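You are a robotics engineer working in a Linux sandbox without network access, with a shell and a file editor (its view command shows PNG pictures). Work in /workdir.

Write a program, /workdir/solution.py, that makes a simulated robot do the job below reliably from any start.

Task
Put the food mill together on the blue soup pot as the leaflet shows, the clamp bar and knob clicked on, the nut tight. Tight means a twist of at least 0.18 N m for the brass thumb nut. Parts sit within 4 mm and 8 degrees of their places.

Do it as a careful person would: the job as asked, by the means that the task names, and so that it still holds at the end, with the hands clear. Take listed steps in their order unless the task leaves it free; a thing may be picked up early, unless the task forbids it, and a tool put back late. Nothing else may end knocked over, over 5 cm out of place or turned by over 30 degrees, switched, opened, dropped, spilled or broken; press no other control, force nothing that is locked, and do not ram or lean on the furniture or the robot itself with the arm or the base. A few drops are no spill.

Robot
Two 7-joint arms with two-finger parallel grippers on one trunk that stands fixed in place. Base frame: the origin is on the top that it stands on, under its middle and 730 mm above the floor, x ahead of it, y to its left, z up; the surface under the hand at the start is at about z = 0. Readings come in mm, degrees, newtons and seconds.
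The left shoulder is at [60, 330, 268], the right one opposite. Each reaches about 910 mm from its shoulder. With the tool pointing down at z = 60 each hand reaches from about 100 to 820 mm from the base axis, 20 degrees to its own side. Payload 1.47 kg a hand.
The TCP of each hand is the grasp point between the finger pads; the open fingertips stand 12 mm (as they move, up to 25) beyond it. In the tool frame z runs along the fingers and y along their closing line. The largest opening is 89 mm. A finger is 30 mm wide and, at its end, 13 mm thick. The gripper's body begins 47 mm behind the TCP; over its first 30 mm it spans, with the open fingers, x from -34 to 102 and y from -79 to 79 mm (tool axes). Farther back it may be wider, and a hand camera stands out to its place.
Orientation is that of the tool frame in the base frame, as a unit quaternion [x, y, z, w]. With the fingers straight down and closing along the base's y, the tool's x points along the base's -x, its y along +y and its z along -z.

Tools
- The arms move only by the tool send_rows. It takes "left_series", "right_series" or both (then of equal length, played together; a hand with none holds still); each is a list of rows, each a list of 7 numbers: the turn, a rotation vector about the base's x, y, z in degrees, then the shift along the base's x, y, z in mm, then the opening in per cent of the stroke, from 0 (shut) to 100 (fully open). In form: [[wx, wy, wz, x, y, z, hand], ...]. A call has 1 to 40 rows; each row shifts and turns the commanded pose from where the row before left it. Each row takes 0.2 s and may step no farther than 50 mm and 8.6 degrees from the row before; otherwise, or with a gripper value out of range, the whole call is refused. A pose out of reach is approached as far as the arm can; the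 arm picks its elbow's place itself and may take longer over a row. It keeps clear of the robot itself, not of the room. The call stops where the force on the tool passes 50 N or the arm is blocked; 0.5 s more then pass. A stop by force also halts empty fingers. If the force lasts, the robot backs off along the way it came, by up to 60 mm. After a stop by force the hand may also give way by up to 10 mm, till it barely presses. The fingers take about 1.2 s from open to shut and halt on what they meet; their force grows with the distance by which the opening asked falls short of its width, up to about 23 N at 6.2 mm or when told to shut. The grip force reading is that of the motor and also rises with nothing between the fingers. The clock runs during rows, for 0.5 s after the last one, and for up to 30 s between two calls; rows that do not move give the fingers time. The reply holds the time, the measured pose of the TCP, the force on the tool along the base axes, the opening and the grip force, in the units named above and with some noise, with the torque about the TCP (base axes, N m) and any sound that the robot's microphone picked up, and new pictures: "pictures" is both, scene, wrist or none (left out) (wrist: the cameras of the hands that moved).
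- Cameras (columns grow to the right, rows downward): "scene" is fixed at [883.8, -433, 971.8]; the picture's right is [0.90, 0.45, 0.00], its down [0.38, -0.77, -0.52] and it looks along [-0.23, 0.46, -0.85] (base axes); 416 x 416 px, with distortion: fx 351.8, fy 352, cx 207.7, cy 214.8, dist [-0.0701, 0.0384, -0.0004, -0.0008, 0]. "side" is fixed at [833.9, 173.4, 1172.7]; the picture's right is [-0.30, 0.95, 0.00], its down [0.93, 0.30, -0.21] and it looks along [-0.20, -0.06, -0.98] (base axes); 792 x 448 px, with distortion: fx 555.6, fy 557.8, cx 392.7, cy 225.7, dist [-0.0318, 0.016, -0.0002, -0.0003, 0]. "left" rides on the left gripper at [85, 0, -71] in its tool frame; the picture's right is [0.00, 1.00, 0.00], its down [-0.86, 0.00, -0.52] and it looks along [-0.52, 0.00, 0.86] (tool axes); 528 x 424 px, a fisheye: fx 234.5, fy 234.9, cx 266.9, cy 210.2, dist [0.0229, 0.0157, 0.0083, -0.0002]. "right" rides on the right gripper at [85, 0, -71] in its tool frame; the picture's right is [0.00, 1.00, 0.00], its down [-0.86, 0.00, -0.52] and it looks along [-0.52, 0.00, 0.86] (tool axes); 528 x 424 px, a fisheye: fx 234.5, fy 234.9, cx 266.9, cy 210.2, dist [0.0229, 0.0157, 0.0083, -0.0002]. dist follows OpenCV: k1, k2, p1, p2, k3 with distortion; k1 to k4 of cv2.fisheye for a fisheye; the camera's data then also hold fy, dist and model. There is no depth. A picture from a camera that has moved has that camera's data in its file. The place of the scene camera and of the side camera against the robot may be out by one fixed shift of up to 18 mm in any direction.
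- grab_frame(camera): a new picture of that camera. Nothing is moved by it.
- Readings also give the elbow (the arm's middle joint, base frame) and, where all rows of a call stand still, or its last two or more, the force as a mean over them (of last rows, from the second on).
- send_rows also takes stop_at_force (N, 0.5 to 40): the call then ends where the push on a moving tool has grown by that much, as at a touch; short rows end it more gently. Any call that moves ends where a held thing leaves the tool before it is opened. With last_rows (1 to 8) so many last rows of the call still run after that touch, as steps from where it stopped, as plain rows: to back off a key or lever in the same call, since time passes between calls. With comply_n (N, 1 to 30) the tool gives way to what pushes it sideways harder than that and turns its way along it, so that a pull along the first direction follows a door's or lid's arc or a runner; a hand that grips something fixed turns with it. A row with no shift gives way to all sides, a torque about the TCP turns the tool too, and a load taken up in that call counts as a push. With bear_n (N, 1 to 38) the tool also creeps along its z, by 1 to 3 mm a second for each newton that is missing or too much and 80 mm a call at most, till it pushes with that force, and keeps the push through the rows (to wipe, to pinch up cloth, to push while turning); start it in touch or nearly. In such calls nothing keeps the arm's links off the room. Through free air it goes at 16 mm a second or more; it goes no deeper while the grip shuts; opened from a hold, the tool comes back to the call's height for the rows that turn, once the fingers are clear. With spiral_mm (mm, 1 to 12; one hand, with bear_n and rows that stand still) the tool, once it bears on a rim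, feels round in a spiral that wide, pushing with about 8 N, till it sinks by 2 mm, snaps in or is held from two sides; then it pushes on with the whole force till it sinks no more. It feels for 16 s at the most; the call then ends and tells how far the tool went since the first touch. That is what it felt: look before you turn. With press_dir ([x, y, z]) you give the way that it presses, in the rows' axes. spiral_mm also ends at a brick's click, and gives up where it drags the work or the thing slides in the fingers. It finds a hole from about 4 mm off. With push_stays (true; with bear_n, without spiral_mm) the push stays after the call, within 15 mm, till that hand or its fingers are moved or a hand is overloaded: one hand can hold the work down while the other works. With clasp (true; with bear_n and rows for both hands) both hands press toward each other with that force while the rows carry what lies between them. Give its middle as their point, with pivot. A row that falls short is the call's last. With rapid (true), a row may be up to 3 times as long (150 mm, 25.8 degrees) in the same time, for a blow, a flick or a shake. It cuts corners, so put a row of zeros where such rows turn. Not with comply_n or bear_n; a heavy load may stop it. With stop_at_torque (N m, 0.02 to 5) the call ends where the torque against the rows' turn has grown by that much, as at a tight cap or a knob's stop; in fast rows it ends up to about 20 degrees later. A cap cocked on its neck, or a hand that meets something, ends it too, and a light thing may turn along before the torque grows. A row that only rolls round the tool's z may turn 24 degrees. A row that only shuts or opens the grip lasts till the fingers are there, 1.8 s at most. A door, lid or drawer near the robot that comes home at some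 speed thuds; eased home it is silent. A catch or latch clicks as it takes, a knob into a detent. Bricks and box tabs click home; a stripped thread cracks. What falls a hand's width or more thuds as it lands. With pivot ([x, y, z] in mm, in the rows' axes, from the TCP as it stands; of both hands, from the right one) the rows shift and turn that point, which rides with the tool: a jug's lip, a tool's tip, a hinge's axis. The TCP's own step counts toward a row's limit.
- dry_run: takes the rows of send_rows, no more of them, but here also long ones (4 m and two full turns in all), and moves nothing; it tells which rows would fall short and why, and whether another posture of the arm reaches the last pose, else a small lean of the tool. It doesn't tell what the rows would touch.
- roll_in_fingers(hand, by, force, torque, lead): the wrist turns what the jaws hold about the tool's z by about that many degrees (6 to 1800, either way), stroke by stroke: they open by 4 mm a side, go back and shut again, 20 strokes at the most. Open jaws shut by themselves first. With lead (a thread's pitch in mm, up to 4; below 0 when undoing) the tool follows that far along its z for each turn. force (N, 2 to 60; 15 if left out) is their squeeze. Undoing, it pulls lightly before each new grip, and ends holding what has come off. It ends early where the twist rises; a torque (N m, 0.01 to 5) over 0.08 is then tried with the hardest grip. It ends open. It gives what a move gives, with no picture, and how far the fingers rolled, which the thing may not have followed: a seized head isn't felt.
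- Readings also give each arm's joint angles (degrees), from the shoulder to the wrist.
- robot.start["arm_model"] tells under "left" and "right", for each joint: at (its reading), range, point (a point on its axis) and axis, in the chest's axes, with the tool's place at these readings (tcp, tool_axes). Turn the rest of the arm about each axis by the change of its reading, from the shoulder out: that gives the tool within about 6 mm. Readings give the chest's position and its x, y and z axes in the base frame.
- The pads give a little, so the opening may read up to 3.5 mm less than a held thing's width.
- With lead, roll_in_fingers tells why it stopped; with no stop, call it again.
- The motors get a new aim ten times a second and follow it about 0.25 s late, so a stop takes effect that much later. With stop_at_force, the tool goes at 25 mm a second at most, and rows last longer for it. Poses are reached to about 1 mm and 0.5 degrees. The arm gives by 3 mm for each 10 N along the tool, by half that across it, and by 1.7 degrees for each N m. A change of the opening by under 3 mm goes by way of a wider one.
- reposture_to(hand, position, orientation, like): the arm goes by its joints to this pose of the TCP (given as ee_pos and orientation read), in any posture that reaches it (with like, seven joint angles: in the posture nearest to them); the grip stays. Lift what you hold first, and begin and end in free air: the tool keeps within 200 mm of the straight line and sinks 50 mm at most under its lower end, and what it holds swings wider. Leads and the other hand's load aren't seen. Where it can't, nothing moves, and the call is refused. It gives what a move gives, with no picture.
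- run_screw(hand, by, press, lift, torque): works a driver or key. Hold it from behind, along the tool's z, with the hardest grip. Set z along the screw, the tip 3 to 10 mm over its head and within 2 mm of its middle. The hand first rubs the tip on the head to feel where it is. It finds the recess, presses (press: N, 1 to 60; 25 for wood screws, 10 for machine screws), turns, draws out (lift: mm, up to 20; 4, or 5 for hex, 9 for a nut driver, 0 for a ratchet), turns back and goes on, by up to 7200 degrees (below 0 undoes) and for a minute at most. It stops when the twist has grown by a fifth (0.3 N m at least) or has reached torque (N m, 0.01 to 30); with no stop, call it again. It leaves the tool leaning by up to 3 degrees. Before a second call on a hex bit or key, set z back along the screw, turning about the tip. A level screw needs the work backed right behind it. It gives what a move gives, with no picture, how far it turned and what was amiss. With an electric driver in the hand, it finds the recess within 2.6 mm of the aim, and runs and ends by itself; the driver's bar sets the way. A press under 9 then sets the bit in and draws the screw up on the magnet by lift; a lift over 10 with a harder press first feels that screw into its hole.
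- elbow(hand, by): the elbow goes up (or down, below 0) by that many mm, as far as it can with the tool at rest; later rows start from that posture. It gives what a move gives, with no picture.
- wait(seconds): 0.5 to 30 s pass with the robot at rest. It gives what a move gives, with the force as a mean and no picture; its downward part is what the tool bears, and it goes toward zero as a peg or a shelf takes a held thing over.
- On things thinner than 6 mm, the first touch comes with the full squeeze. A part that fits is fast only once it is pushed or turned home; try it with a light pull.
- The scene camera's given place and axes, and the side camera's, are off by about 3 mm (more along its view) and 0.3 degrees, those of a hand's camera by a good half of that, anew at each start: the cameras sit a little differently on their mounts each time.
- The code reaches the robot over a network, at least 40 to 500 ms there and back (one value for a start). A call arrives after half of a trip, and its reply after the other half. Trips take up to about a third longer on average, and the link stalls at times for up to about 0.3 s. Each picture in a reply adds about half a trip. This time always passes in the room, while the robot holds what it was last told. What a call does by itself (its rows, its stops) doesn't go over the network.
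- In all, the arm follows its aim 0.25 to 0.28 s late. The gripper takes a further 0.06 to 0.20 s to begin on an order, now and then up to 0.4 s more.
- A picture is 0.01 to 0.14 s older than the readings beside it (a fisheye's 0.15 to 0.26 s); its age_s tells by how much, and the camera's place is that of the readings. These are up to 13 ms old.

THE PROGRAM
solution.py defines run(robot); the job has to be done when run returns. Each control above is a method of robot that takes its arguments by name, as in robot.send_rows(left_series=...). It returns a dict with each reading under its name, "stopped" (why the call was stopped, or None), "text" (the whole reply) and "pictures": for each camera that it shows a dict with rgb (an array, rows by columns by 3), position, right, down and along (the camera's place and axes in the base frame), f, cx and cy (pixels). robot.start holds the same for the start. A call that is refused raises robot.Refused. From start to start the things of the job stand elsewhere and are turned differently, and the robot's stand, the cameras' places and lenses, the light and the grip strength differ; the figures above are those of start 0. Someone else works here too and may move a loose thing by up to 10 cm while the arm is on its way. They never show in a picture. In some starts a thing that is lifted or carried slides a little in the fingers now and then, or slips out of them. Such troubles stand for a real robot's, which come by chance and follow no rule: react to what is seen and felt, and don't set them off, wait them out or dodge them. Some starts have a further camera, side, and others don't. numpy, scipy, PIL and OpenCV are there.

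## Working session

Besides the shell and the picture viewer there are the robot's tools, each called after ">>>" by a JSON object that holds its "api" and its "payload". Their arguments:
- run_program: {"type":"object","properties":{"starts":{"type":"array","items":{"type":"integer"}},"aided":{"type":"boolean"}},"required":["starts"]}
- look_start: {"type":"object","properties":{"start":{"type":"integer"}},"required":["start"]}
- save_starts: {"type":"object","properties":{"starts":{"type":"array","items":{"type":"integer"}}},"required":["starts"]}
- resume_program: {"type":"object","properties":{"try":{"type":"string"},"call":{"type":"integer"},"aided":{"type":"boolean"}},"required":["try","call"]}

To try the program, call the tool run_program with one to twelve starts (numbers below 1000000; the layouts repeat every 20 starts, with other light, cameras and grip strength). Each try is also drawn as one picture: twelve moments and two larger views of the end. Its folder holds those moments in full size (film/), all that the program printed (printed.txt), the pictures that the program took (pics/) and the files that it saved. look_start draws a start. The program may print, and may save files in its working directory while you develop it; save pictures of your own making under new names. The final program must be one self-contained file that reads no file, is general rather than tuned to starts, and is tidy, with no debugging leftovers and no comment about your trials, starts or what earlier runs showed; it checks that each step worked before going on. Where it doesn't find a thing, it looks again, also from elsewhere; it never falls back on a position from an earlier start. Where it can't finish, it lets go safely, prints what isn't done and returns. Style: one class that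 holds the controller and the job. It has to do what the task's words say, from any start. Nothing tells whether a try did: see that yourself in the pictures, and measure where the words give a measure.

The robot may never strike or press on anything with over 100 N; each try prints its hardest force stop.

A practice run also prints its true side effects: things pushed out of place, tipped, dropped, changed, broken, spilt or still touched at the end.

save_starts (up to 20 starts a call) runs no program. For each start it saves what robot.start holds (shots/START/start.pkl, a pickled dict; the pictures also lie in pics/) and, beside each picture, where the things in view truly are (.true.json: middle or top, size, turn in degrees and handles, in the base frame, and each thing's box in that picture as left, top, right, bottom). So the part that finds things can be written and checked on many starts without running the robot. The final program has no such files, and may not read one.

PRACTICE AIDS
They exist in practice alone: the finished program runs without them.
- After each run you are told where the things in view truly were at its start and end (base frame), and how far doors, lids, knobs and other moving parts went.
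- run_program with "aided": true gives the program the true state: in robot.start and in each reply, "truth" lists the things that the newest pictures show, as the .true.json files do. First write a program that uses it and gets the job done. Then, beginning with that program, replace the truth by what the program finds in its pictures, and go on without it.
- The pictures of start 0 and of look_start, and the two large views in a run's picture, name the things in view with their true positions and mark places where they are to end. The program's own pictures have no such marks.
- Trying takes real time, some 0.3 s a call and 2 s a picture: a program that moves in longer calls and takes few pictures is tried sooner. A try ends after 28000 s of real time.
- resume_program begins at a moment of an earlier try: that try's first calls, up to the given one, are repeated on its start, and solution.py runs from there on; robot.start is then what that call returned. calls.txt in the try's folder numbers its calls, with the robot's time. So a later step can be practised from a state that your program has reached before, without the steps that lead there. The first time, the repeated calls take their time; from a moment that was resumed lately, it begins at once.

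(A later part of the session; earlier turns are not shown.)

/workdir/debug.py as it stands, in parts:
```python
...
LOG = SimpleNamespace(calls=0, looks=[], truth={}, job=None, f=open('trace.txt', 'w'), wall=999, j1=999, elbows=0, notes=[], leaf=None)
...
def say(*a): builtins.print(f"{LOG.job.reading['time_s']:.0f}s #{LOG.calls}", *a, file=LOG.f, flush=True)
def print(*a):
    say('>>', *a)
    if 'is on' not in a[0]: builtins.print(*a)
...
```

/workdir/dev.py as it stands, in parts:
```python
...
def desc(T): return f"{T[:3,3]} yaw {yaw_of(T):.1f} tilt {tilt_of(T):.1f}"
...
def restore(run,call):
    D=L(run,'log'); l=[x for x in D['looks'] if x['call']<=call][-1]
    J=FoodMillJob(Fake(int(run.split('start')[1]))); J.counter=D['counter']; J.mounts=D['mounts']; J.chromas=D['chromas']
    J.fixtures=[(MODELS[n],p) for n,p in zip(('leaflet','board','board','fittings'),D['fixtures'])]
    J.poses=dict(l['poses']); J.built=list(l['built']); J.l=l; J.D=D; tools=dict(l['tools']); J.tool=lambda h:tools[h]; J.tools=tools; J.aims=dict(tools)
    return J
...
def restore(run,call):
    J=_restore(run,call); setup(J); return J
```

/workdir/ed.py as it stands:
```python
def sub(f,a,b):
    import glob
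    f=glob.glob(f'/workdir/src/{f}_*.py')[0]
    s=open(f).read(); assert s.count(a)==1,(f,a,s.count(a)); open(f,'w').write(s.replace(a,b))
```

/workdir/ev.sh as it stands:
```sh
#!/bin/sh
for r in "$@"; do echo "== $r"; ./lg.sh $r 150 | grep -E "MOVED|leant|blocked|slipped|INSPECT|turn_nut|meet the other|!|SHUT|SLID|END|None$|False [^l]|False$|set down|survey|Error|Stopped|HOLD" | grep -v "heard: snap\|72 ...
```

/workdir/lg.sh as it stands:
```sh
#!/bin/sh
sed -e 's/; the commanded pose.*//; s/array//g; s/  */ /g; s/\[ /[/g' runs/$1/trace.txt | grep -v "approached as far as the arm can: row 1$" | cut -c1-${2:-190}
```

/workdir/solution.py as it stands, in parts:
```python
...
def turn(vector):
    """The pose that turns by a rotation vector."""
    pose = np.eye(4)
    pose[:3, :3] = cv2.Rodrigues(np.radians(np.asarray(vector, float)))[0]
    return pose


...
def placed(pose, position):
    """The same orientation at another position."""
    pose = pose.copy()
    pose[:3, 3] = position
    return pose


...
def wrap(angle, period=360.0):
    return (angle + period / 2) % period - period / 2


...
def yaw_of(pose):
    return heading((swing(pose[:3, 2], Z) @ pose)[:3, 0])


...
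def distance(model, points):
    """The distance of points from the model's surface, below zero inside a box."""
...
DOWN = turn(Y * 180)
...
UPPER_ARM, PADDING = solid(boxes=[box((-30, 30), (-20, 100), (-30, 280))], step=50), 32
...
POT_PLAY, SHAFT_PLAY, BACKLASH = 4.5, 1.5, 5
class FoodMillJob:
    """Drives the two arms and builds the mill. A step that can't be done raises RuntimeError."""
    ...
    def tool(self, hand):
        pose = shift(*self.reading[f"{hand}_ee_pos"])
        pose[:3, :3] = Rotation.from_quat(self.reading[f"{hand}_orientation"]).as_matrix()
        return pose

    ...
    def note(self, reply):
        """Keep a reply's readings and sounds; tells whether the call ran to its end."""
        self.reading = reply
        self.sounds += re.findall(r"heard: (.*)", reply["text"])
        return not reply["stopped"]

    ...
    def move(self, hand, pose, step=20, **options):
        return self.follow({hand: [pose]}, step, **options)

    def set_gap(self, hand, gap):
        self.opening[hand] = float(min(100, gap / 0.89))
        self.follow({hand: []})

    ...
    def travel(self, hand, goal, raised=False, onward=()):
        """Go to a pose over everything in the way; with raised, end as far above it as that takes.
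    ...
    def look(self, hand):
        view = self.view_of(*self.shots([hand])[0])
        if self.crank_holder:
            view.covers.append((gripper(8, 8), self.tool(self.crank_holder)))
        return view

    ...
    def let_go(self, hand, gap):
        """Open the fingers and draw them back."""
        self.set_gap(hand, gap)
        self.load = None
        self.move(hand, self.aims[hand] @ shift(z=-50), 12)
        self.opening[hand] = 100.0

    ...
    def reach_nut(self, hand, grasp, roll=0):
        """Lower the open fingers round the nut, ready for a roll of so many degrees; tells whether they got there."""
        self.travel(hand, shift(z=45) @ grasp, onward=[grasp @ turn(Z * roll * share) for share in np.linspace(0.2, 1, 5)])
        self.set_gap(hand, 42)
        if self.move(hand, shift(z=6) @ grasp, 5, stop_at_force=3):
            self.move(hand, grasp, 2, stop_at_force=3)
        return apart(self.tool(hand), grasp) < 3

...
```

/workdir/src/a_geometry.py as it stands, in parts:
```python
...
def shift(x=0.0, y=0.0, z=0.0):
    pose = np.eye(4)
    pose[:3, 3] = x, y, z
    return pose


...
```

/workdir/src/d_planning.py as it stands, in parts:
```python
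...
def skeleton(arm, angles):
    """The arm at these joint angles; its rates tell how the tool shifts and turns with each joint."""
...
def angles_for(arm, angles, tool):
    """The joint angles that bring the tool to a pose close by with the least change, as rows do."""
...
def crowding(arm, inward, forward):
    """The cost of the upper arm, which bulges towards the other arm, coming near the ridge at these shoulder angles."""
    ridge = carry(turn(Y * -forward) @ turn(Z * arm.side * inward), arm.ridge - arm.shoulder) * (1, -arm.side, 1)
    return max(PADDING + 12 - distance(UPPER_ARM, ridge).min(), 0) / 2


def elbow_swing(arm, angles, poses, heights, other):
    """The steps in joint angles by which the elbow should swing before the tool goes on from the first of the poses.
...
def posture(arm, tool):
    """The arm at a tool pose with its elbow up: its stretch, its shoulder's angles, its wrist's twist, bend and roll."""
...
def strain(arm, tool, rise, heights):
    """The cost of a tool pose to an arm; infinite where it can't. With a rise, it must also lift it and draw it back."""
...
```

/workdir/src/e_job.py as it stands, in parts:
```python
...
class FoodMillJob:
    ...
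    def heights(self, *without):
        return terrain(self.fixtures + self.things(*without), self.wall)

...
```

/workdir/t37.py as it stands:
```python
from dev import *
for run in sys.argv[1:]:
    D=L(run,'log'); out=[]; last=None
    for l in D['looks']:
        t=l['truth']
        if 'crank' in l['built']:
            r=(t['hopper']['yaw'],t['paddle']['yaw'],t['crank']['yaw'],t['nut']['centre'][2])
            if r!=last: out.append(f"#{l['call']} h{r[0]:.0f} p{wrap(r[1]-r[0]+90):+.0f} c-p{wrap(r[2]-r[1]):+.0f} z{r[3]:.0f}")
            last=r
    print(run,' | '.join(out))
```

>>> {"api": "run_program", "payload": {"starts": [16,17,12,6], "aided": true}}

```text
start 16: the program ran to its end; ended at 1189 s after 498 calls; force stops 0; side effects: none; picture: runs/024_start16/film.png
truly, at the start (base frame, mm): enamel soup pot middle [504.0, 54.0, 45.0], turned -94.0 degrees; mill hopper middle [491.0, -271.0, 44.0], turned -6.0 degrees; sieve disc middle [523.0, 467.0, 22.0], turned 92.0 degrees; mill paddle middle [336.0, 496.0, 58.0], turned 0.0 degrees; coil spring middle [642.0, -51.0, 15.0], turned -107.0 degrees; crank arm middle [718.0, -32.0, 15.0], turned -95.0 degrees; clamp bar middle [610.0, 275.0, 20.0], turned -30.0 degrees; brass thumb nut middle [366.0, 140.0, 8.0], turned -140.0 degrees; crank knob middle [543.0, -448.0, 19.0], turned -141.0 degrees; leaflet middle [229.0, 141.0, 133.0], turned 92.0 degrees; beech board middle [509.0, 390.0, 15.0], turned 88.0 degrees; beech board middle [538.0, -260.0, 5.0], turned 82.0 degrees
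truly, at the end (base frame, mm): enamel soup pot middle [505.0, 55.0, 45.0], turned -94.0 degrees; mill hopper middle [545.0, 54.0, 105.0], turned -2.0 degrees; sieve disc middle [505.0, 55.0, 87.0], turned 88.0 degrees; mill paddle middle [504.0, 55.0, 133.0], turned -95.0 degrees; coil spring middle [504.0, 56.0, 124.0], turned -118.0 degrees; crank arm middle [503.0, 25.0, 180.0], turned -93.0 degrees; clamp bar middle [505.0, 55.0, 147.0], turned -1.0 degrees; brass thumb nut middle [504.0, 55.0, 187.0], turned 172.0 degrees; crank knob middle [501.0, -7.0, 189.0], turned -157.0 degrees; beech board middle [509.0, 390.0, 15.0], turned 88.0 degrees; beech board middle [538.0, -260.0, 5.0], turned 82.0 degrees
The nut is tight.
The knob slipped out of the fingers.
The food mill is put together.

start 17: the program ran to its end; ended at 1095 s after 462 calls; force stops 0; side effects: none; picture: runs/024_start17/film.png
truly, at the start (base frame, mm): enamel soup pot middle [583.0, -75.0, 45.0], turned 6.0 degrees; mill hopper middle [551.0, -495.0, 44.0], turned -93.0 degrees; sieve disc middle [468.0, 126.0, 22.0], turned -114.0 degrees; mill paddle middle [427.0, 278.0, 65.0], turned -89.0 degrees; coil spring middle [706.0, -478.0, 15.0], turned 41.0 degrees; crank arm middle [685.0, 142.0, 24.0], turned -4.0 degrees; clamp bar middle [603.0, 341.0, 25.0], turned -34.0 degrees; brass thumb nut middle [371.0, -122.0, 8.0], turned -128.0 degrees; crank knob middle [684.0, 52.0, 19.0], turned -106.0 degrees; leaflet middle [225.0, -2.0, 133.0], turned 90.0 degrees; beech board middle [519.0, -367.0, 5.0], turned 87.0 degrees; beech board middle [547.0, 265.0, 15.0], turned 98.0 degrees
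truly, at the end (base frame, mm): enamel soup pot middle [583.0, -75.0, 45.0], turned 6.0 degrees; mill hopper middle [544.0, -63.0, 105.0], turned 162.0 degrees; sieve disc middle [582.0, -76.0, 87.0], turned -110.0 degrees; mill paddle middle [583.0, -76.0, 133.0], turned 67.0 degrees; coil spring middle [582.0, -76.0, 124.0], turned 46.0 degrees; crank arm middle [591.0, -47.0, 180.0], turned 74.0 degrees; clamp bar middle [582.0, -75.0, 147.0], turned -18.0 degrees; brass thumb nut middle [583.0, -76.0, 188.0], turned -135.0 degrees; crank knob middle [600.0, -16.0, 189.0], turned -95.0 degrees; beech board middle [519.0, -367.0, 5.0], turned 87.0 degrees; beech board middle [547.0, 265.0, 15.0], turned 98.0 degrees
The nut is tight.
The food mill is put together.

start 12: the program ran to its end; ended at 1132 s after 439 calls; force stops 0; side effects: none; picture: runs/024_start12/film.png
truly, at the start (base frame, mm): enamel soup pot middle [466.0, 54.0, 45.0], turned 91.0 degrees; mill hopper middle [418.0, -332.0, 44.0], turned -170.0 degrees; sieve disc middle [435.0, 302.0, 22.0], turned -169.0 degrees; mill paddle middle [532.0, 483.0, 65.0], turned -156.0 degrees; coil spring middle [676.0, -61.0, 15.0], turned -73.0 degrees; crank arm middle [598.0, 159.0, 18.0], turned -15.0 degrees; clamp bar middle [694.0, 200.0, 16.0], turned 94.0 degrees; brass thumb nut middle [475.0, -124.0, 17.0], turned -61.0 degrees; crank knob middle [440.0, -187.0, 28.0], turned 29.0 degrees; beech board middle [524.0, -268.0, 5.0], turned 97.0 degrees; beech board middle [525.0, 334.0, 15.0], turned 89.0 degrees; leaflet middle [208.0, 33.0, 133.0], turned 103.0 degrees
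truly, at the end (base frame, mm): enamel soup pot middle [466.0, 54.0, 45.0], turned 91.0 degrees; mill hopper middle [505.0, 41.0, 105.0], turned -16.0 degrees; sieve disc middle [466.0, 53.0, 87.0], turned -176.0 degrees; mill paddle middle [465.0, 53.0, 133.0], turned -107.0 degrees; coil spring middle [465.0, 53.0, 124.0], turned -72.0 degrees; crank arm middle [457.0, 24.0, 180.0], turned -105.0 degrees; clamp bar middle [466.0, 52.0, 147.0], turned 164.0 degrees; brass thumb nut middle [465.0, 53.0, 187.0], turned -125.0 degrees; crank knob middle [449.0, -7.0, 189.0], turned 43.0 degrees; beech board middle [524.0, -268.0, 5.0], turned 97.0 degrees; beech board middle [525.0, 334.0, 15.0], turned 89.0 degrees
The nut is tight.
The food mill is put together.

start 6: the program ran to its end; ended at 1082 s after 454 calls; force stops 0; side effects: none; picture: runs/024_start6/film.png
truly, at the start (base frame, mm): enamel soup pot middle [669.0, -30.0, 45.0], turned -112.0 degrees; mill hopper middle [485.0, -350.0, 44.0], turned -90.0 degrees; sieve disc middle [467.0, 186.0, 22.0], turned 88.0 degrees; mill paddle middle [406.0, 387.0, 65.0], turned 76.0 degrees; coil spring middle [474.0, -140.0, 15.0], turned 61.0 degrees; crank arm middle [527.0, 37.0, 15.0], turned 75.0 degrees; clamp bar middle [579.0, 258.0, 25.0], turned 88.0 degrees; brass thumb nut middle [520.0, -41.0, 8.0], turned 50.0 degrees; crank knob middle [586.0, -164.0, 13.0], turned 14.0 degrees; beech board middle [534.0, 259.0, 15.0], turned 88.0 degrees; leaflet middle [236.0, -44.0, 133.0], turned 81.0 degrees; beech board middle [530.0, -340.0, 5.0], turned 90.0 degrees
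truly, at the end (base frame, mm): enamel soup pot middle [669.0, -30.0, 45.0], turned -111.0 degrees; mill hopper middle [633.0, -49.0, 105.0], turned -151.0 degrees; sieve disc middle [669.0, -29.0, 87.0], turned 85.0 degrees; mill paddle middle [670.0, -29.0, 133.0], turned 117.0 degrees; coil spring middle [670.0, -28.0, 124.0], turned 4.0 degrees; crank arm middle [655.0, -2.0, 180.0], turned 118.0 degrees; clamp bar middle [669.0, -29.0, 147.0], turned 29.0 degrees; brass thumb nut middle [670.0, -29.0, 187.0], turned 13.0 degrees; crank knob middle [640.0, 26.0, 189.0], turned -75.0 degrees; beech board middle [530.0, -340.0, 5.0], turned 90.0 degrees; beech board middle [534.0, 259.0, 15.0], turned 88.0 degrees
The nut is tight.
The food mill is put together.
```

```bash
cd /workdir && ./ev.sh 024_start16 024_start17 024_start12 024_start6; python3 t37.py 024_start16 024_start17 024_start12 024_start6
```

```text
== 024_start16
21s #14 survey (0,)
134s #51 MOVED disc [523.0, 467.0, 22.0] [498.0, 414.0, 22.0] 0
135s #52 MOVED disc [498.0, 414.0, 22.0] [487.0, 392.0, 22.0] 0
150s #59 pick_up False gap 28.0
570s #271 HOLD True right 6.0 gap 8.3 [18. 12. -4. 132. 98. 67. 37.]
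842s #331 turn_nut 720 68.0 holder F [-1.2, -0.3, 5.6]
878s #345 turn_nut 720 21.0 holder F [-1.7, 0.1, 5.4]
933s #372 ! stopped in row 1 (right hand): the held thing left the tool
934s #373 >> The knob slipped out of the fingers.
938s #375 set down
965s #389 survey (0,)
1125s #465 INSPECT [-3.6 -2.1 -0. ] 8.4 true [-3. -2.] nut [-3. -1.] [-2.0, -103.0, -100.0]
1172s #489 INSPECT [-0.9 -0.4 -0. ] 2.5 true [0. 0.] nut [1. 0.] [-2.0, -95.0, -93.0]
1189s #498 END ['pot', 'hopper', 'disc', 'paddle', 'spring', 'bar', 'crank', 'nut', 'knob'] cpu 182 elbow-wall 265 j1 -14.5 steps 21
9
== 024_start17
20s #12 survey (0,)
543s #264 HOLD True left 6.0 gap 8.1 [18. 49. -14. 76. 80. 96. 53.]
790s #310 turn_nut 720 700.0 holder F [0.4, 0.3, 4.4]
827s #325 turn_nut 720 2.0 holder F [1.5, -0.1, 4.3]
946s #390 INSPECT [2.6 -1.3 -0. ] 12.1 true [4. -1.] nut [3. 0.] [162.0, 56.0, 63.0]
994s #413 INSPECT [-0.6 1.7 -0. ] 4.3 true [1. 2.] nut [2. 1.] [162.0, 64.0, 71.0]
1041s #436 INSPECT [-0.1 0.5 -0. ] -4.0 true [1. 1.] nut [0. 1.] [162.0, 73.0, 80.0]
1086s #459 INSPECT [-0.5 0.3 -0. ] 2.0 true [1. 1.] nut [0. 1.] [162.0, 67.0, 74.0]
1095s #462 END ['pot', 'hopper', 'disc', 'paddle', 'spring', 'bar', 'crank', 'nut', 'knob'] cpu 148 elbow-wall 177 j1 7.9 steps 22
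8
== 024_start12
31s #18 survey (0,)
403s #168 ! the left upper arm leant on something, up to 6 N
405s #169 ! the left upper arm leant on something, up to 6 N
406s #170 ! the left upper arm leant on something, up to 6 N
617s #271 HOLD True right 6.2 gap 8.1 [29. -3. -5. 149. 121. 54. 29.]
900s #332 turn_nut 720 48.0 holder F [-1.1, 0.6, 4.5]
945s #348 turn_nut 720 47.0 holder F [-0.3, 0.8, 5.2]
1057s #403 INSPECT [-2.7 -0.3 -0. ] 9.3 true [-4. 0.] nut [-4. 0.] [-17.0, -116.0, -114.0]
1116s #432 INSPECT [0.7 1. -0. ] 0.2 true [0. 1.] nut [1. 1.] [-16.0, -107.0, -105.0]
1131s #439 END ['pot', 'hopper', 'disc', 'paddle', 'spring', 'bar', 'crank', 'nut', 'knob'] cpu 155 elbow-wall 281 j1 10.7 steps 33
8
== 024_start6
19s #12 survey (0,)
574s #269 HOLD True left 9.3 gap 7.6 [9. 32. 0. 103. 92. 66. 47.]
653s #285 ! right hand out of reach, approached as far as the arm can: row 4 (row 4: the arm is stretched; short by 6.0 mm and 0.0 degrees)
653s #285 ! the right upper arm leant on something, up to 26 N
655s #286 ! the right upper arm leant on something, up to 26 N
656s #287 ! the right upper arm leant on something, up to 24 N
658s #288 ! the right upper arm leant on something, up to 22 N
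733s #304 ! right hand out of reach, approached as far as the arm can: row 5 (row 5: the arm is stretched; short by 4.0 mm and 0.0 degrees)
850s #334 turn_nut 720 38.0 holder F [0.3, 1.2, 4.0]
887s #349 turn_nut 720 21.0 holder F [0.7, 1.0, 4.4]
1027s #427 INSPECT [0.9 3.1 -0. ] 7.4 true [2. 4.] nut [1. 3.] [-152.0, 110.0, 111.0]
1072s #450 INSPECT [-0.1 -0.5 -0. ] 1.1 true [0. -1.] nut [-1. -1.] [-151.0, 117.0, 118.0]
1082s #454 END ['pot', 'hopper', 'disc', 'paddle', 'spring', 'bar', 'crank', 'nut', 'knob'] cpu 184 elbow-wall 207 j1 1.6 steps 18
17
024_start16 #238 h0 p-1 c-p+0 z8 | #248 h0 p-1 c-p+0 z34 | #251 h0 p-1 c-p+0 z222 | #253 h0 p-1 c-p+0 z220 | #261 h0 p-1 c-p+0 z193 | #275 h0 p-7 c-p+0 z193 | #290 h0 p-7 c-p+0 z192 | #305 h0 p-8 c-p+1 z190 | #320 h0 p-9 c-p+2 z188 | #334 h-1 p-11 c-p+2 z188 | #348 h-2 p-12 c-p+2 z188 | #361 h-2 p-12 c-p+2 z187 | #446 h-2 p-11 c-p+3 z187 | #481 h-2 p-3 c-p+2 z187
024_start17 #228 h164 p+1 c-p+0 z8 | #237 h164 p+1 c-p+0 z33 | #240 h164 p+1 c-p+0 z221 | #250 h164 p+1 c-p+0 z193 | #269 h164 p-5 c-p-1 z193 | #284 h164 p-7 c-p+0 z191 | #299 h164 p-7 c-p+0 z190 | #314 h162 p-16 c-p+7 z188 | #344 h162 p-16 c-p+7 z187 | #405 h162 p-8 c-p+7 z187 | #428 h162 p+1 c-p+7 z187 | #451 h162 p-5 c-p+7 z188
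024_start12 #231 h-16 p+1 c-p+0 z17 | #240 h-16 p+1 c-p+0 z42 | #243 h-16 p+1 c-p+0 z219 | #245 h-16 p+1 c-p+0 z220 | #255 h-16 p+1 c-p+0 z193 | #275 h-16 p-3 c-p+0 z193 | #290 h-16 p-4 c-p+0 z191 | #305 h-16 p-4 c-p+0 z189 | #320 h-16 p-6 c-p+1 z188 | #336 h-16 p-8 c-p+2 z188 | #352 h-17 p-10 c-p+2 z188 | #367 h-17 p-10 c-p+2 z187 | #389 h-17 p-9 c-p+2 z187 | #421 h-16 p-1 c-p+2 z187
024_start6 #232 h-150 p+0 c-p+0 z8 | #241 h-150 p+0 c-p+0 z33 | #244 h-150 p+0 c-p+0 z221 | #246 h-150 p+0 c-p+0 z220 | #254 h-150 p+0 c-p+0 z193 | #274 h-150 p-5 c-p+0 z193 | #278 h-150 p-6 c-p+1 z193 | #293 h-150 p-6 c-p+1 z191 | #308 h-150 p-6 c-p+0 z190 | #323 h-151 p-9 c-p+1 z188 | #352 h-152 p-10 c-p+1 z188 | #356 h-152 p-10 c-p+2 z188 | #367 h-152 p-10 c-p+2 z187 | #406 h-152 p-8 c-p+1 z187 | #442 h-151 p-2 c-p+1 z187
```

```bash
cd /workdir && ./lg.sh 024_start6 | sed -n '/HOLD/,/nut is tight/p' | head -40; ./lg.sh 024_start12 | grep -B8 -A6 "#168"; cat > t43.py <<'E'
from dev import *
for run,c0,c1,h in (('024_start6',270,310,'right'),('024_start12',160,175,'left')):
    J=restore(run,c1); a=J.arms[h]
    print(desc(J.fixtures[0][1]), a.ridge[a.ridge[:,2]>260][[0,-1]])
    for l in J.D['looks']:
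        if c0<=l['call']<=c1 and l['hand']==h:
            p=posture(a,l['tool']); print(l['call'],desc(l['tool']),round(p.stretch),round(p.inward),round(p.forward),crowding(a,p.inward,p.forward),strain(a,l['tool'],0,J.heights()), l['truth']['leaflet']['centre'])
E
python3 t43.py
```

```text
574s #269 HOLD True left 9.3 gap 7.6 [9. 32. 0. 103. 92. 66. 47.]
592s #278 track True [0.5] [0. 0. 0.] [err [0. 0.5 -0.6] y-112 t0]
592s #278 measure nut True [0.61] [671. -31.8 185.2] y150.0 t0.4 [err [-0.1 0.2 0. ] y47 t0]
653s #285 ! right hand out of reach, approached as far as the arm can: row 4 (row 4: the arm is stretched; short by 6.0 mm and 0.0 degrees)
653s #285 ! the right upper arm leant on something, up to 26 N
653s #285 turn_nut 720 None holder F [0.2, -0.2, 1.1]
655s #286 ! the right upper arm leant on something, up to 26 N
656s #287 ! the right upper arm leant on something, up to 24 N
658s #288 ! the right upper arm leant on something, up to 22 N
659s #289 steer right 4 [24. 60. 8. 21. -7. 100. 1.] -> [27. 59. -5. 24. 4. 98. -1.]
672s #297 track True [0.49] [0. 0. 0.] [err [0. 0.5 -0.6] y-112 t0]
672s #297 measure nut True [0.61] [671.6 -31.7 183.2] y150.1 t0.2 [err [-0.5 0.3 0. ] y53 t0]
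733s #304 ! right hand out of reach, approached as far as the arm can: row 5 (row 5: the arm is stretched; short by 4.0 mm and 0.0 degrees)
733s #304 turn_nut 720 None holder F [0.6, 0.4, 0.3]
746s #312 track True [0.49] [0. 0. 0.] [err [0. 0.5 -0.6] y-112 t0]
746s #312 measure nut True [0.62] [671. -31.9 181. ] y150.1 t0.6 [err [-0.1 0.2 -1.2] y63 t0]
811s #319 turn_nut 720 None holder F [0.7, -0.2, 4.6]
823s #327 track True [0.5] [0. 0. 0.] [err [0. 0.5 -0.6] y-112 t0]
823s #327 measure nut True [0.64] [668.8 -32.1 179.5] y149.5 t1.2 [err [0.7 -0. -0.7] y37 t1]
850s #334 turn_nut 720 38.0 holder F [0.3, 1.2, 4.0]
863s #342 track True [0.49] [0. 0. 0.] [err [0. 0.5 -0.6] y-111 t0]
863s #342 measure nut True [0.61] [668.6 -32.1 179.4] y149.4 t0.8 [err [0.4 -0. -0.8] y5 t1]
887s #349 turn_nut 720 21.0 holder F [0.7, 1.0, 4.4]
898s #356 track True [0.5] [0. 0. 0.] [err [0. 0.5 -0.6] y-111 t0]
898s #356 measure nut True [0.63] [667.1 -32.1 179.3] y148.5 t0.8 [err [0. -0. -0.9] y4 t1]
898s #356 measure crank True [0.53, 0.44, 0.53] [666.9 -32.1 164.9] y110.0 t0.1 [err [-0.4 0.4 -0.4] y110 t1]
904s #358 >> The nut is tight.
341s #139 measure paddle True [0.31, 0.28, 0.24] [465.5 54.6 76.2] y-105.0 t0.2 [err [0.6 -0.2 0.6] y-105 t0]
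358s #147 lower True [465.3 54.8 116.6] y119.8 t0.1 aim [465.6 54.8 119. ] y120.0 t0.2
369s #153 track True [0.44] [0. 0. 0.] [err [0.6 -0.6 -0.6] y91 t0]
369s #153 SITS spring True [0.57, 0.54] [465.3 54.3 107. ] y120.0 t1.8 off [-0.1 -0.4 0. ] [err [0.7 -0.4 -2. ] y-70 t0]
369s #153 >> The spring is on.
389s #162 steer left 2 [28. 29. -17. 97. 10. 56. -79.] -> [40. 32. -32. 97. 20. 57. -85.]
392s #164 search bar 0.78 [694.5 199.7 -1.5] y93.9 t0.0 [err [0.5 -0.3 -2.4] y94 t0]
392s #164 APPROACH bar left final=True cost 10.3 w26.6 gap 42.6 grip [-0. 0. 34.9] pitch 0 goalyaw 164 j [31 46 -28 78 23 62 -87]
403s #168 ! the left upper arm leant on something, up to 6 N
405s #169 ! the left upper arm leant on something, up to 6 N
406s #170 ! the left upper arm leant on something, up to 6 N
408s #171 grip True moved(tool) [-0.2 -1.7 1.1] [1.5 -0. 0. ] [0.8, 0.79, 0.78, 0.79] gap 27.0 [err [0.4 0.7 -1.5] y94 t0]
408s #171 pick_up True gap 27.0
419s #176 grip True moved(tool) [0.2 0.3 -0. ] [-1. 0.1 0.1] [0.84, 0.83, 0.83, 0.83] gap 27.0 [err [0.1 0.2 -1.4] y164 t2]
419s #176 track True [0.49] [0. 0. 0.] [err [0.6 -0.6 -0.6] y91 t0]
[331.27 -58.5    2.55] yaw -9.4 tilt 29.4 [[ 151.5  -242.54  262.78]
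 [ 221.03  173.69  263.02]]
274 [661.4 -34.5 257.8] yaw -75.0 tilt 171.9 603 26 34 0.0 0.968037357253668 [236.0, -44.0, 133.0]
278 [661.  -36.1 257.2] yaw -154.8 tilt 172.1 603 26 34 0.0 0.948246890391703 [236.0, -44.0, 133.0]
293 [662.4 -36.1 257.4] yaw -75.0 tilt 171.9 603 26 34 0.0 0.969622064957697 [239.0, -44.0, 133.0]
297 [661.9 -37.5 257.4] yaw -153.9 tilt 171.9 602 26 34 0.0 0.9157249036651445 [239.0, -44.0, 133.0]
308 [662.2 -36.6 255.5] yaw -76.8 tilt 172.2 603 26 35 0.0 0.9794524741842513 [239.0, -44.0, 133.0]
[301.94  53.59   2.55] yaw 12.8 tilt 29.4 [[ 205.16 -184.79  262.78]
 [ 112.05  226.81  263.02]]
160 [626.6 191.6 123. ] yaw 53.1 tilt 179.7 517 14 28 3.8828564654297253 1.01025296910749 [208.0, 33.0, 133.0]
164 [693.2 200.6  92.1] yaw 90.0 tilt 179.8 574 12 42 10.286426786493408 2.752186636345358 [208.0, 33.0, 133.0]
171 [695.4 199.2  60.8] yaw 90.0 tilt 179.5 575 12 46 11.414663320482923 4.885002634295601 [208.0, 33.0, 133.0]
174 [486.  123.1 242.3] yaw -49.6 tilt 178.4 456 25 0 0.0 0.06560465200045398 [208.0, 33.0, 133.0]
```

```bash
cd /workdir && cat > t44.py <<'E'
from dev import *
J=restore('024_start12',164); a=J.arms['left']
for j2 in (42,46,50,54): print(j2,[round(crowding(a,j1,j2),1) for j1 in range(10,70,5)])
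j=np.array([31,46,-28,78,23,62,-87.]); t=skeleton(a,j).tool; print(desc(t))
g=t@shift(z=60)
j2=angles_for(a,angles_for(a,j,t@shift(z=30)),g); print(j2,crowding(a,*j2[:2]))
print(elbow_swing(a,j,[t,t@shift(z=50)],J.heights(),np.zeros((1,3))+999))
J=restore('024_start6',278); a=J.arms['right']
for j2 in (42,46,50,54,60): print(j2,[round(crowding(a,j1,j2),1) for j1 in range(10,70,5)])
E
python3 t44.py; grep -h "leant" runs/02*/trace.txt | cut -c1-100 | head -30
```

```text
42 [np.float64(11.0), np.float64(8.1), np.float64(5.4), np.float64(2.9), np.float64(0.7), 0.0, 0.0, 0.0, 0.0, 0.0, 0.0, 0.0]
46 [np.float64(12.6), np.float64(9.9), np.float64(7.3), np.float64(5.0), np.float64(2.9), np.float64(1.1), 0.0, 0.0, 0.0, 0.0, 0.0, 0.0]
50 [np.float64(14.3), np.float64(11.8), np.float64(9.4), np.float64(7.3), np.float64(5.3), np.float64(3.7), np.float64(2.2), np.float64(1.0), np.float64(0.1), 0.0, 0.0, 0.0]
54 [np.float64(16.1), np.float64(13.8), np.float64(11.6), np.float64(9.7), np.float64(7.9), np.float64(6.4), np.float64(5.0), np.float64(4.0), np.float64(3.1), np.float64(2.5), np.float64(2.2), np.float64(2.1)]
[690.29 198.39  90.41] yaw -18.6 tilt 179.4
[ 30.3   50.98 -26.2   79.59  25.14  55.6  -88.22] 5.853969971032267
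[]
42 [0.0, 0.0, 0.0, 0.0, 0.0, 0.0, 0.0, 0.0, 0.0, 0.0, 0.0, 0.0]
46 [0.0, 0.0, 0.0, 0.0, 0.0, 0.0, 0.0, 0.0, 0.0, 0.0, 0.0, 0.0]
50 [np.float64(2.6), np.float64(0.7), 0.0, 0.0, 0.0, 0.0, 0.0, 0.0, 0.0, 0.0, 0.0, 0.0]
54 [np.float64(5.4), np.float64(3.7), np.float64(2.3), np.float64(1.1), np.float64(0.1), 0.0, 0.0, 0.0, 0.0, 0.0, 0.0, 0.0]
60 [np.float64(9.9), np.float64(8.4), np.float64(7.2), np.float64(6.2), np.float64(5.4), np.float64(4.9), np.float64(4.5), np.float64(4.5), np.float64(4.6), np.float64(4.9), np.float64(4.2), np.float64(2.2)]
538s #269    ! the right upper arm leant on something, up to 5 N
540s #270    ! the right upper arm leant on something, up to 8 N
541s #271    ! the right upper arm leant on something, up to 10 N
542s #272    ! the right upper arm leant on something, up to 9 N
580s #274    ! the right upper arm leant on something, up to 37 N
582s #275    ! the right upper arm leant on something, up to 36 N
584s #276    ! the right upper arm leant on something, up to 25 N
715s #295    ! the right upper arm leant on something, up to 18 N
716s #296    ! the right upper arm leant on something, up to 18 N
719s #298    ! the right upper arm leant on something, up to 5 N
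403s #168    ! the left upper arm leant on something, up to 6 N
405s #169    ! the left upper arm leant on something, up to 6 N
406s #170    ! the left upper arm leant on something, up to 6 N
653s #285    ! the right upper arm leant on something, up to 26 N
655s #286    ! the right upper arm leant on something, up to 26 N
656s #287    ! the right upper arm leant on something, up to 24 N
658s #288    ! the right upper arm leant on something, up to 22 N
```

```bash
cd /workdir && cat > e14.py <<'E'
from ed import sub
sub('d','''    return max(PADDING + 12 - distance(UPPER_ARM, ridge).min(), 0) / 2''','''    return max(PADDING - distance(UPPER_ARM, ridge).min(), 0) ** 2 / 12''')
sub('d','''step=50), 32''','''step=50), 44''')
sub('d','''strain(arms[turner], twist, 20, heights)''','''strain(arms[turner], twist, 25, heights)''')
sub('e','''        self.travel(hand, shift(z=45) @ grasp, onward=[grasp @ turn(Z * roll * share) for share in np.linspace(0.2, 1, 5)])
        self.set_gap(hand, 42)
''','''        self.set_gap(hand, 42)
        self.travel(hand, shift(z=25) @ grasp, onward=[grasp @ turn(Z * roll * share) for share in np.linspace(0.2, 1, 5)])
''')
sub('e','''    def let_go(self, hand, gap):''','''    def let_go(self, hand, gap, by=50):''')
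sub('e','''self.aims[hand] @ shift(z=-50), 12)''','''self.aims[hand] @ shift(z=-by), 12)''')
sub('e','''        self.let_go(hand, 42)
        return twist''','''        self.let_go(hand, 42, 25)
        return twist''')
sub('e','''            self.let_go(hand, 42)
            off, astray''','''            self.let_go(hand, 42, 25)
            off, astray''')
# no pre-bias
sub('e','''        """Take the crank's pin in one hand's fingers; tells whether it is held.

        The shaft creeps clockwise in the crank's square as the nut bites, so the crank is first turned that way too.
        """''','''        """Take the crank's pin in one hand's fingers; tells whether it is held."""''')
sub('e','''            crank = self.poses["crank"]
            motion = shift(*crank[:3, 3]) @ turn(Z * -BACKLASH) @ shift(*-crank[:3, 3])
            self.move(hand, motion @ self.aims[hand], 2, stop_at_force=3)
            self.poses["crank"] = motion @ crank
''','')
sub('e','''POT_PLAY, SHAFT_PLAY, BACKLASH = 4.5, 1.5, 5''','''POT_PLAY, SHAFT_PLAY = 4.5, 1.5''')
E
python3 e14.py; cat > exp8.py <<'E'

_tn = FoodMillJob.turn_nut
def rel():
    t = LOG.truth
    return f"p{t['paddle']['yaw']:.0f} c-p{wrap(t['crank']['yaw']-t['paddle']['yaw']):+.0f} n-p{wrap(t['nut']['yaw']-t['paddle']['yaw']):+.0f} z{t['nut']['centre'][2]} ct{t['crank']['tilt']}"
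def steps(s, hand, d, n, lim):
    for i in range(n):
        s.note(s.robot.send_rows(**{hand + '_series': [[0, 0, -d, 0, 0, 0, 0], [0]*7, [0]*7]}, pictures='wrist' if i % 2 == 1 else 'none'))
        tq = s.reading[hand + '_ft_torque'][2]
        say('  step', d, i, f"yaw {yaw_of(s.tool(hand) @ DOWN):.1f} tq {tq}", 'hF', s.reading[s.crank_holder + '_wrist_force'], rel() if i % 2 == 1 else '')
        if abs(tq) > lim: break
    s.aims[hand] = s.tool(hand)
def tn(s, hand, grasp, by):
    if s.poses['nut'][2, 3] > 182.0: return _tn(s, hand, grasp, by)
    for k in range(3):
        s.reach_nut(hand, grasp, 165)
        s.note(s.robot.roll_in_fingers(hand=hand, by=720, force=15, torque=0.07, lead=1)); s.aims[hand] = s.tool(hand)
        txt = s.reading['text']; say('roll', s.reading['fingers rolled'], [l for l in txt.split('\n') if not l.startswith(('left_', 'right_', 'chest'))])
        s.let_go(hand, 42, 25); s.look(hand); say(rel())
        if 'twist' in txt: break
    grasp = placed(grasp, (*grasp[:2, 3], 179.7 + 28))
    s.reach_nut(hand, grasp, 165); s.set_gap(hand, 0)
    steps(s, hand, 3, 44, 0.34)
    steps(s, hand, -3, 26, 0.6)
    s.let_go(hand, 42, 25); s.look(hand); say(rel())
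    s.reach_nut(hand, grasp, 165)
    s.note(s.robot.roll_in_fingers(hand=hand, by=720, force=15, torque=0.25, lead=1)); s.aims[hand] = s.tool(hand)
    say('roll', s.reading['fingers rolled'], [l for l in s.reading['text'].split('\n') if not l.startswith(('left_', 'right_', 'chest'))])
    s.let_go(hand, 42, 25); s.look(hand); say(rel())
    s.reach_nut(hand, grasp @ turn(Z * 80), 0); s.set_gap(hand, 0)
    steps(s, hand, -2, 20, 0.6)
    s.let_go(hand, 42, 25)
    raise KeyError
FoodMillJob.turn_nut = tn
E
cat src/*.py debug.py exp8.py > solution.py
```

```text
(no output)
```

>>> {"api": "run_program", "payload": {"starts": [17,13], "aided": true}}

```text
start 17: the program ran to its end; ended at 961 s after 427 calls; force stops 0; side effects: mill crank is still touched; picture: runs/025_start17/film.png
truly, at the start (base frame, mm): enamel soup pot middle [583.0, -75.0, 45.0], turned 6.0 degrees; mill hopper middle [551.0, -495.0, 44.0], turned -93.0 degrees; sieve disc middle [468.0, 126.0, 22.0], turned -114.0 degrees; mill paddle middle [427.0, 278.0, 65.0], turned -89.0 degrees; coil spring middle [706.0, -478.0, 15.0], turned 41.0 degrees; crank arm middle [685.0, 142.0, 24.0], turned -4.0 degrees; clamp bar middle [603.0, 341.0, 25.0], turned -34.0 degrees; brass thumb nut middle [371.0, -122.0, 8.0], turned -128.0 degrees; crank knob middle [684.0, 52.0, 19.0], turned -106.0 degrees; leaflet middle [225.0, -2.0, 133.0], turned 90.0 degrees; beech board middle [519.0, -367.0, 5.0], turned 87.0 degrees; beech board middle [547.0, 265.0, 15.0], turned 98.0 degrees
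truly, at the end (base frame, mm): enamel soup pot middle [583.0, -75.0, 45.0], turned 6.0 degrees; mill hopper middle [542.0, -64.0, 105.0], turned 163.0 degrees; sieve disc middle [580.0, -76.0, 87.0], turned -119.0 degrees; mill paddle middle [580.0, -75.0, 134.0], turned 68.0 degrees; coil spring middle [580.0, -76.0, 124.0], turned 46.0 degrees; crank arm middle [590.0, -46.0, 179.0], turned 72.0 degrees; clamp bar middle [580.0, -75.0, 147.0], turned -17.0 degrees; brass thumb nut middle [580.0, -74.0, 188.0], turned -145.0 degrees; crank knob middle [684.0, 52.0, 19.0], turned -106.0 degrees; beech board middle [547.0, 265.0, 15.0], turned 98.0 degrees; beech board middle [519.0, -367.0, 5.0], turned 87.0 degrees; leaflet middle [225.0, -2.0, 133.0], turned 90.0 degrees
 self.build()
    ~~~~~~~~~~^^
  File "solution.py", line 1840, in build
    self.tighten()
    ~~~~~~~~~~~~^^
  File "solution.py", line 1767, in tighten
    tight = self.hold_crank(plan) and self.screw_down(plan)
                                      ~~~~~~~~~~~~~~~^^^^^^
  File "solution.py", line 1756, in screw_down
    twist = self.turn_nut(hand, placed(plan.twist, carry(self.poses["nut"], Z * 28)), -180 if cocked else 720)
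  File "solution.py", line 1996, in tn
    raise KeyError
KeyError

start 13: the program ran to its end; ended at 907 s after 448 calls; force stops 0; side effects: mill crank is still touched; picture: runs/025_start13/film.png
truly, at the start (base frame, mm): enamel soup pot middle [447.0, 53.0, 45.0], turned 86.0 degrees; mill hopper middle [449.0, -292.0, 44.0], turned -94.0 degrees; sieve disc middle [447.0, 231.0, 22.0], turned -96.0 degrees; mill paddle middle [376.0, 474.0, 58.0], turned -18.0 degrees; coil spring middle [645.0, -431.0, 10.0], turned -4.0 degrees; crank arm middle [647.0, 172.0, 20.0], turned -36.0 degrees; clamp bar middle [572.0, 304.0, 25.0], turned -92.0 degrees; brass thumb nut middle [700.0, -43.0, 8.0], turned 83.0 degrees; crank knob middle [555.0, -12.0, 19.0], turned 174.0 degrees; leaflet middle [217.0, 23.0, 133.0], turned 82.0 degrees; beech board middle [540.0, 350.0, 15.0], turned 86.0 degrees; beech board middle [521.0, -247.0, 5.0], turned 88.0 degrees
truly, at the end (base frame, mm): enamel soup pot middle [447.0, 53.0, 45.0], turned 87.0 degrees; mill hopper middle [485.0, 66.0, 105.0], turned 15.0 degrees; sieve disc middle [446.0, 57.0, 87.0], turned -92.0 degrees; mill paddle middle [445.0, 56.0, 134.0], turned -77.0 degrees; coil spring middle [446.0, 57.0, 124.0], turned -41.0 degrees; crank arm middle [454.0, 26.0, 179.0], turned -75.0 degrees; clamp bar middle [446.0, 56.0, 147.0], turned 15.0 degrees; brass thumb nut middle [446.0, 55.0, 188.0], turned 120.0 degrees; crank knob middle [555.0, -12.0, 19.0], turned 174.0 degrees; leaflet middle [217.0, 23.0, 133.0], turned 82.0 degrees; beech board middle [521.0, -247.0, 5.0], turned 88.0 degrees; beech board middle [540.0, 350.0, 15.0], turned 86.0 degrees
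 self.build()
    ~~~~~~~~~~^^
  File "solution.py", line 1840, in build
    self.tighten()
    ~~~~~~~~~~~~^^
  File "solution.py", line 1767, in tighten
    tight = self.hold_crank(plan) and self.screw_down(plan)
                                      ~~~~~~~~~~~~~~~^^^^^^
  File "solution.py", line 1756, in screw_down
    twist = self.turn_nut(hand, placed(plan.twist, carry(self.poses["nut"], Z * 28)), -180 if cocked else 720)
  File "solution.py", line 1996, in tn
    raise KeyError
KeyError
```

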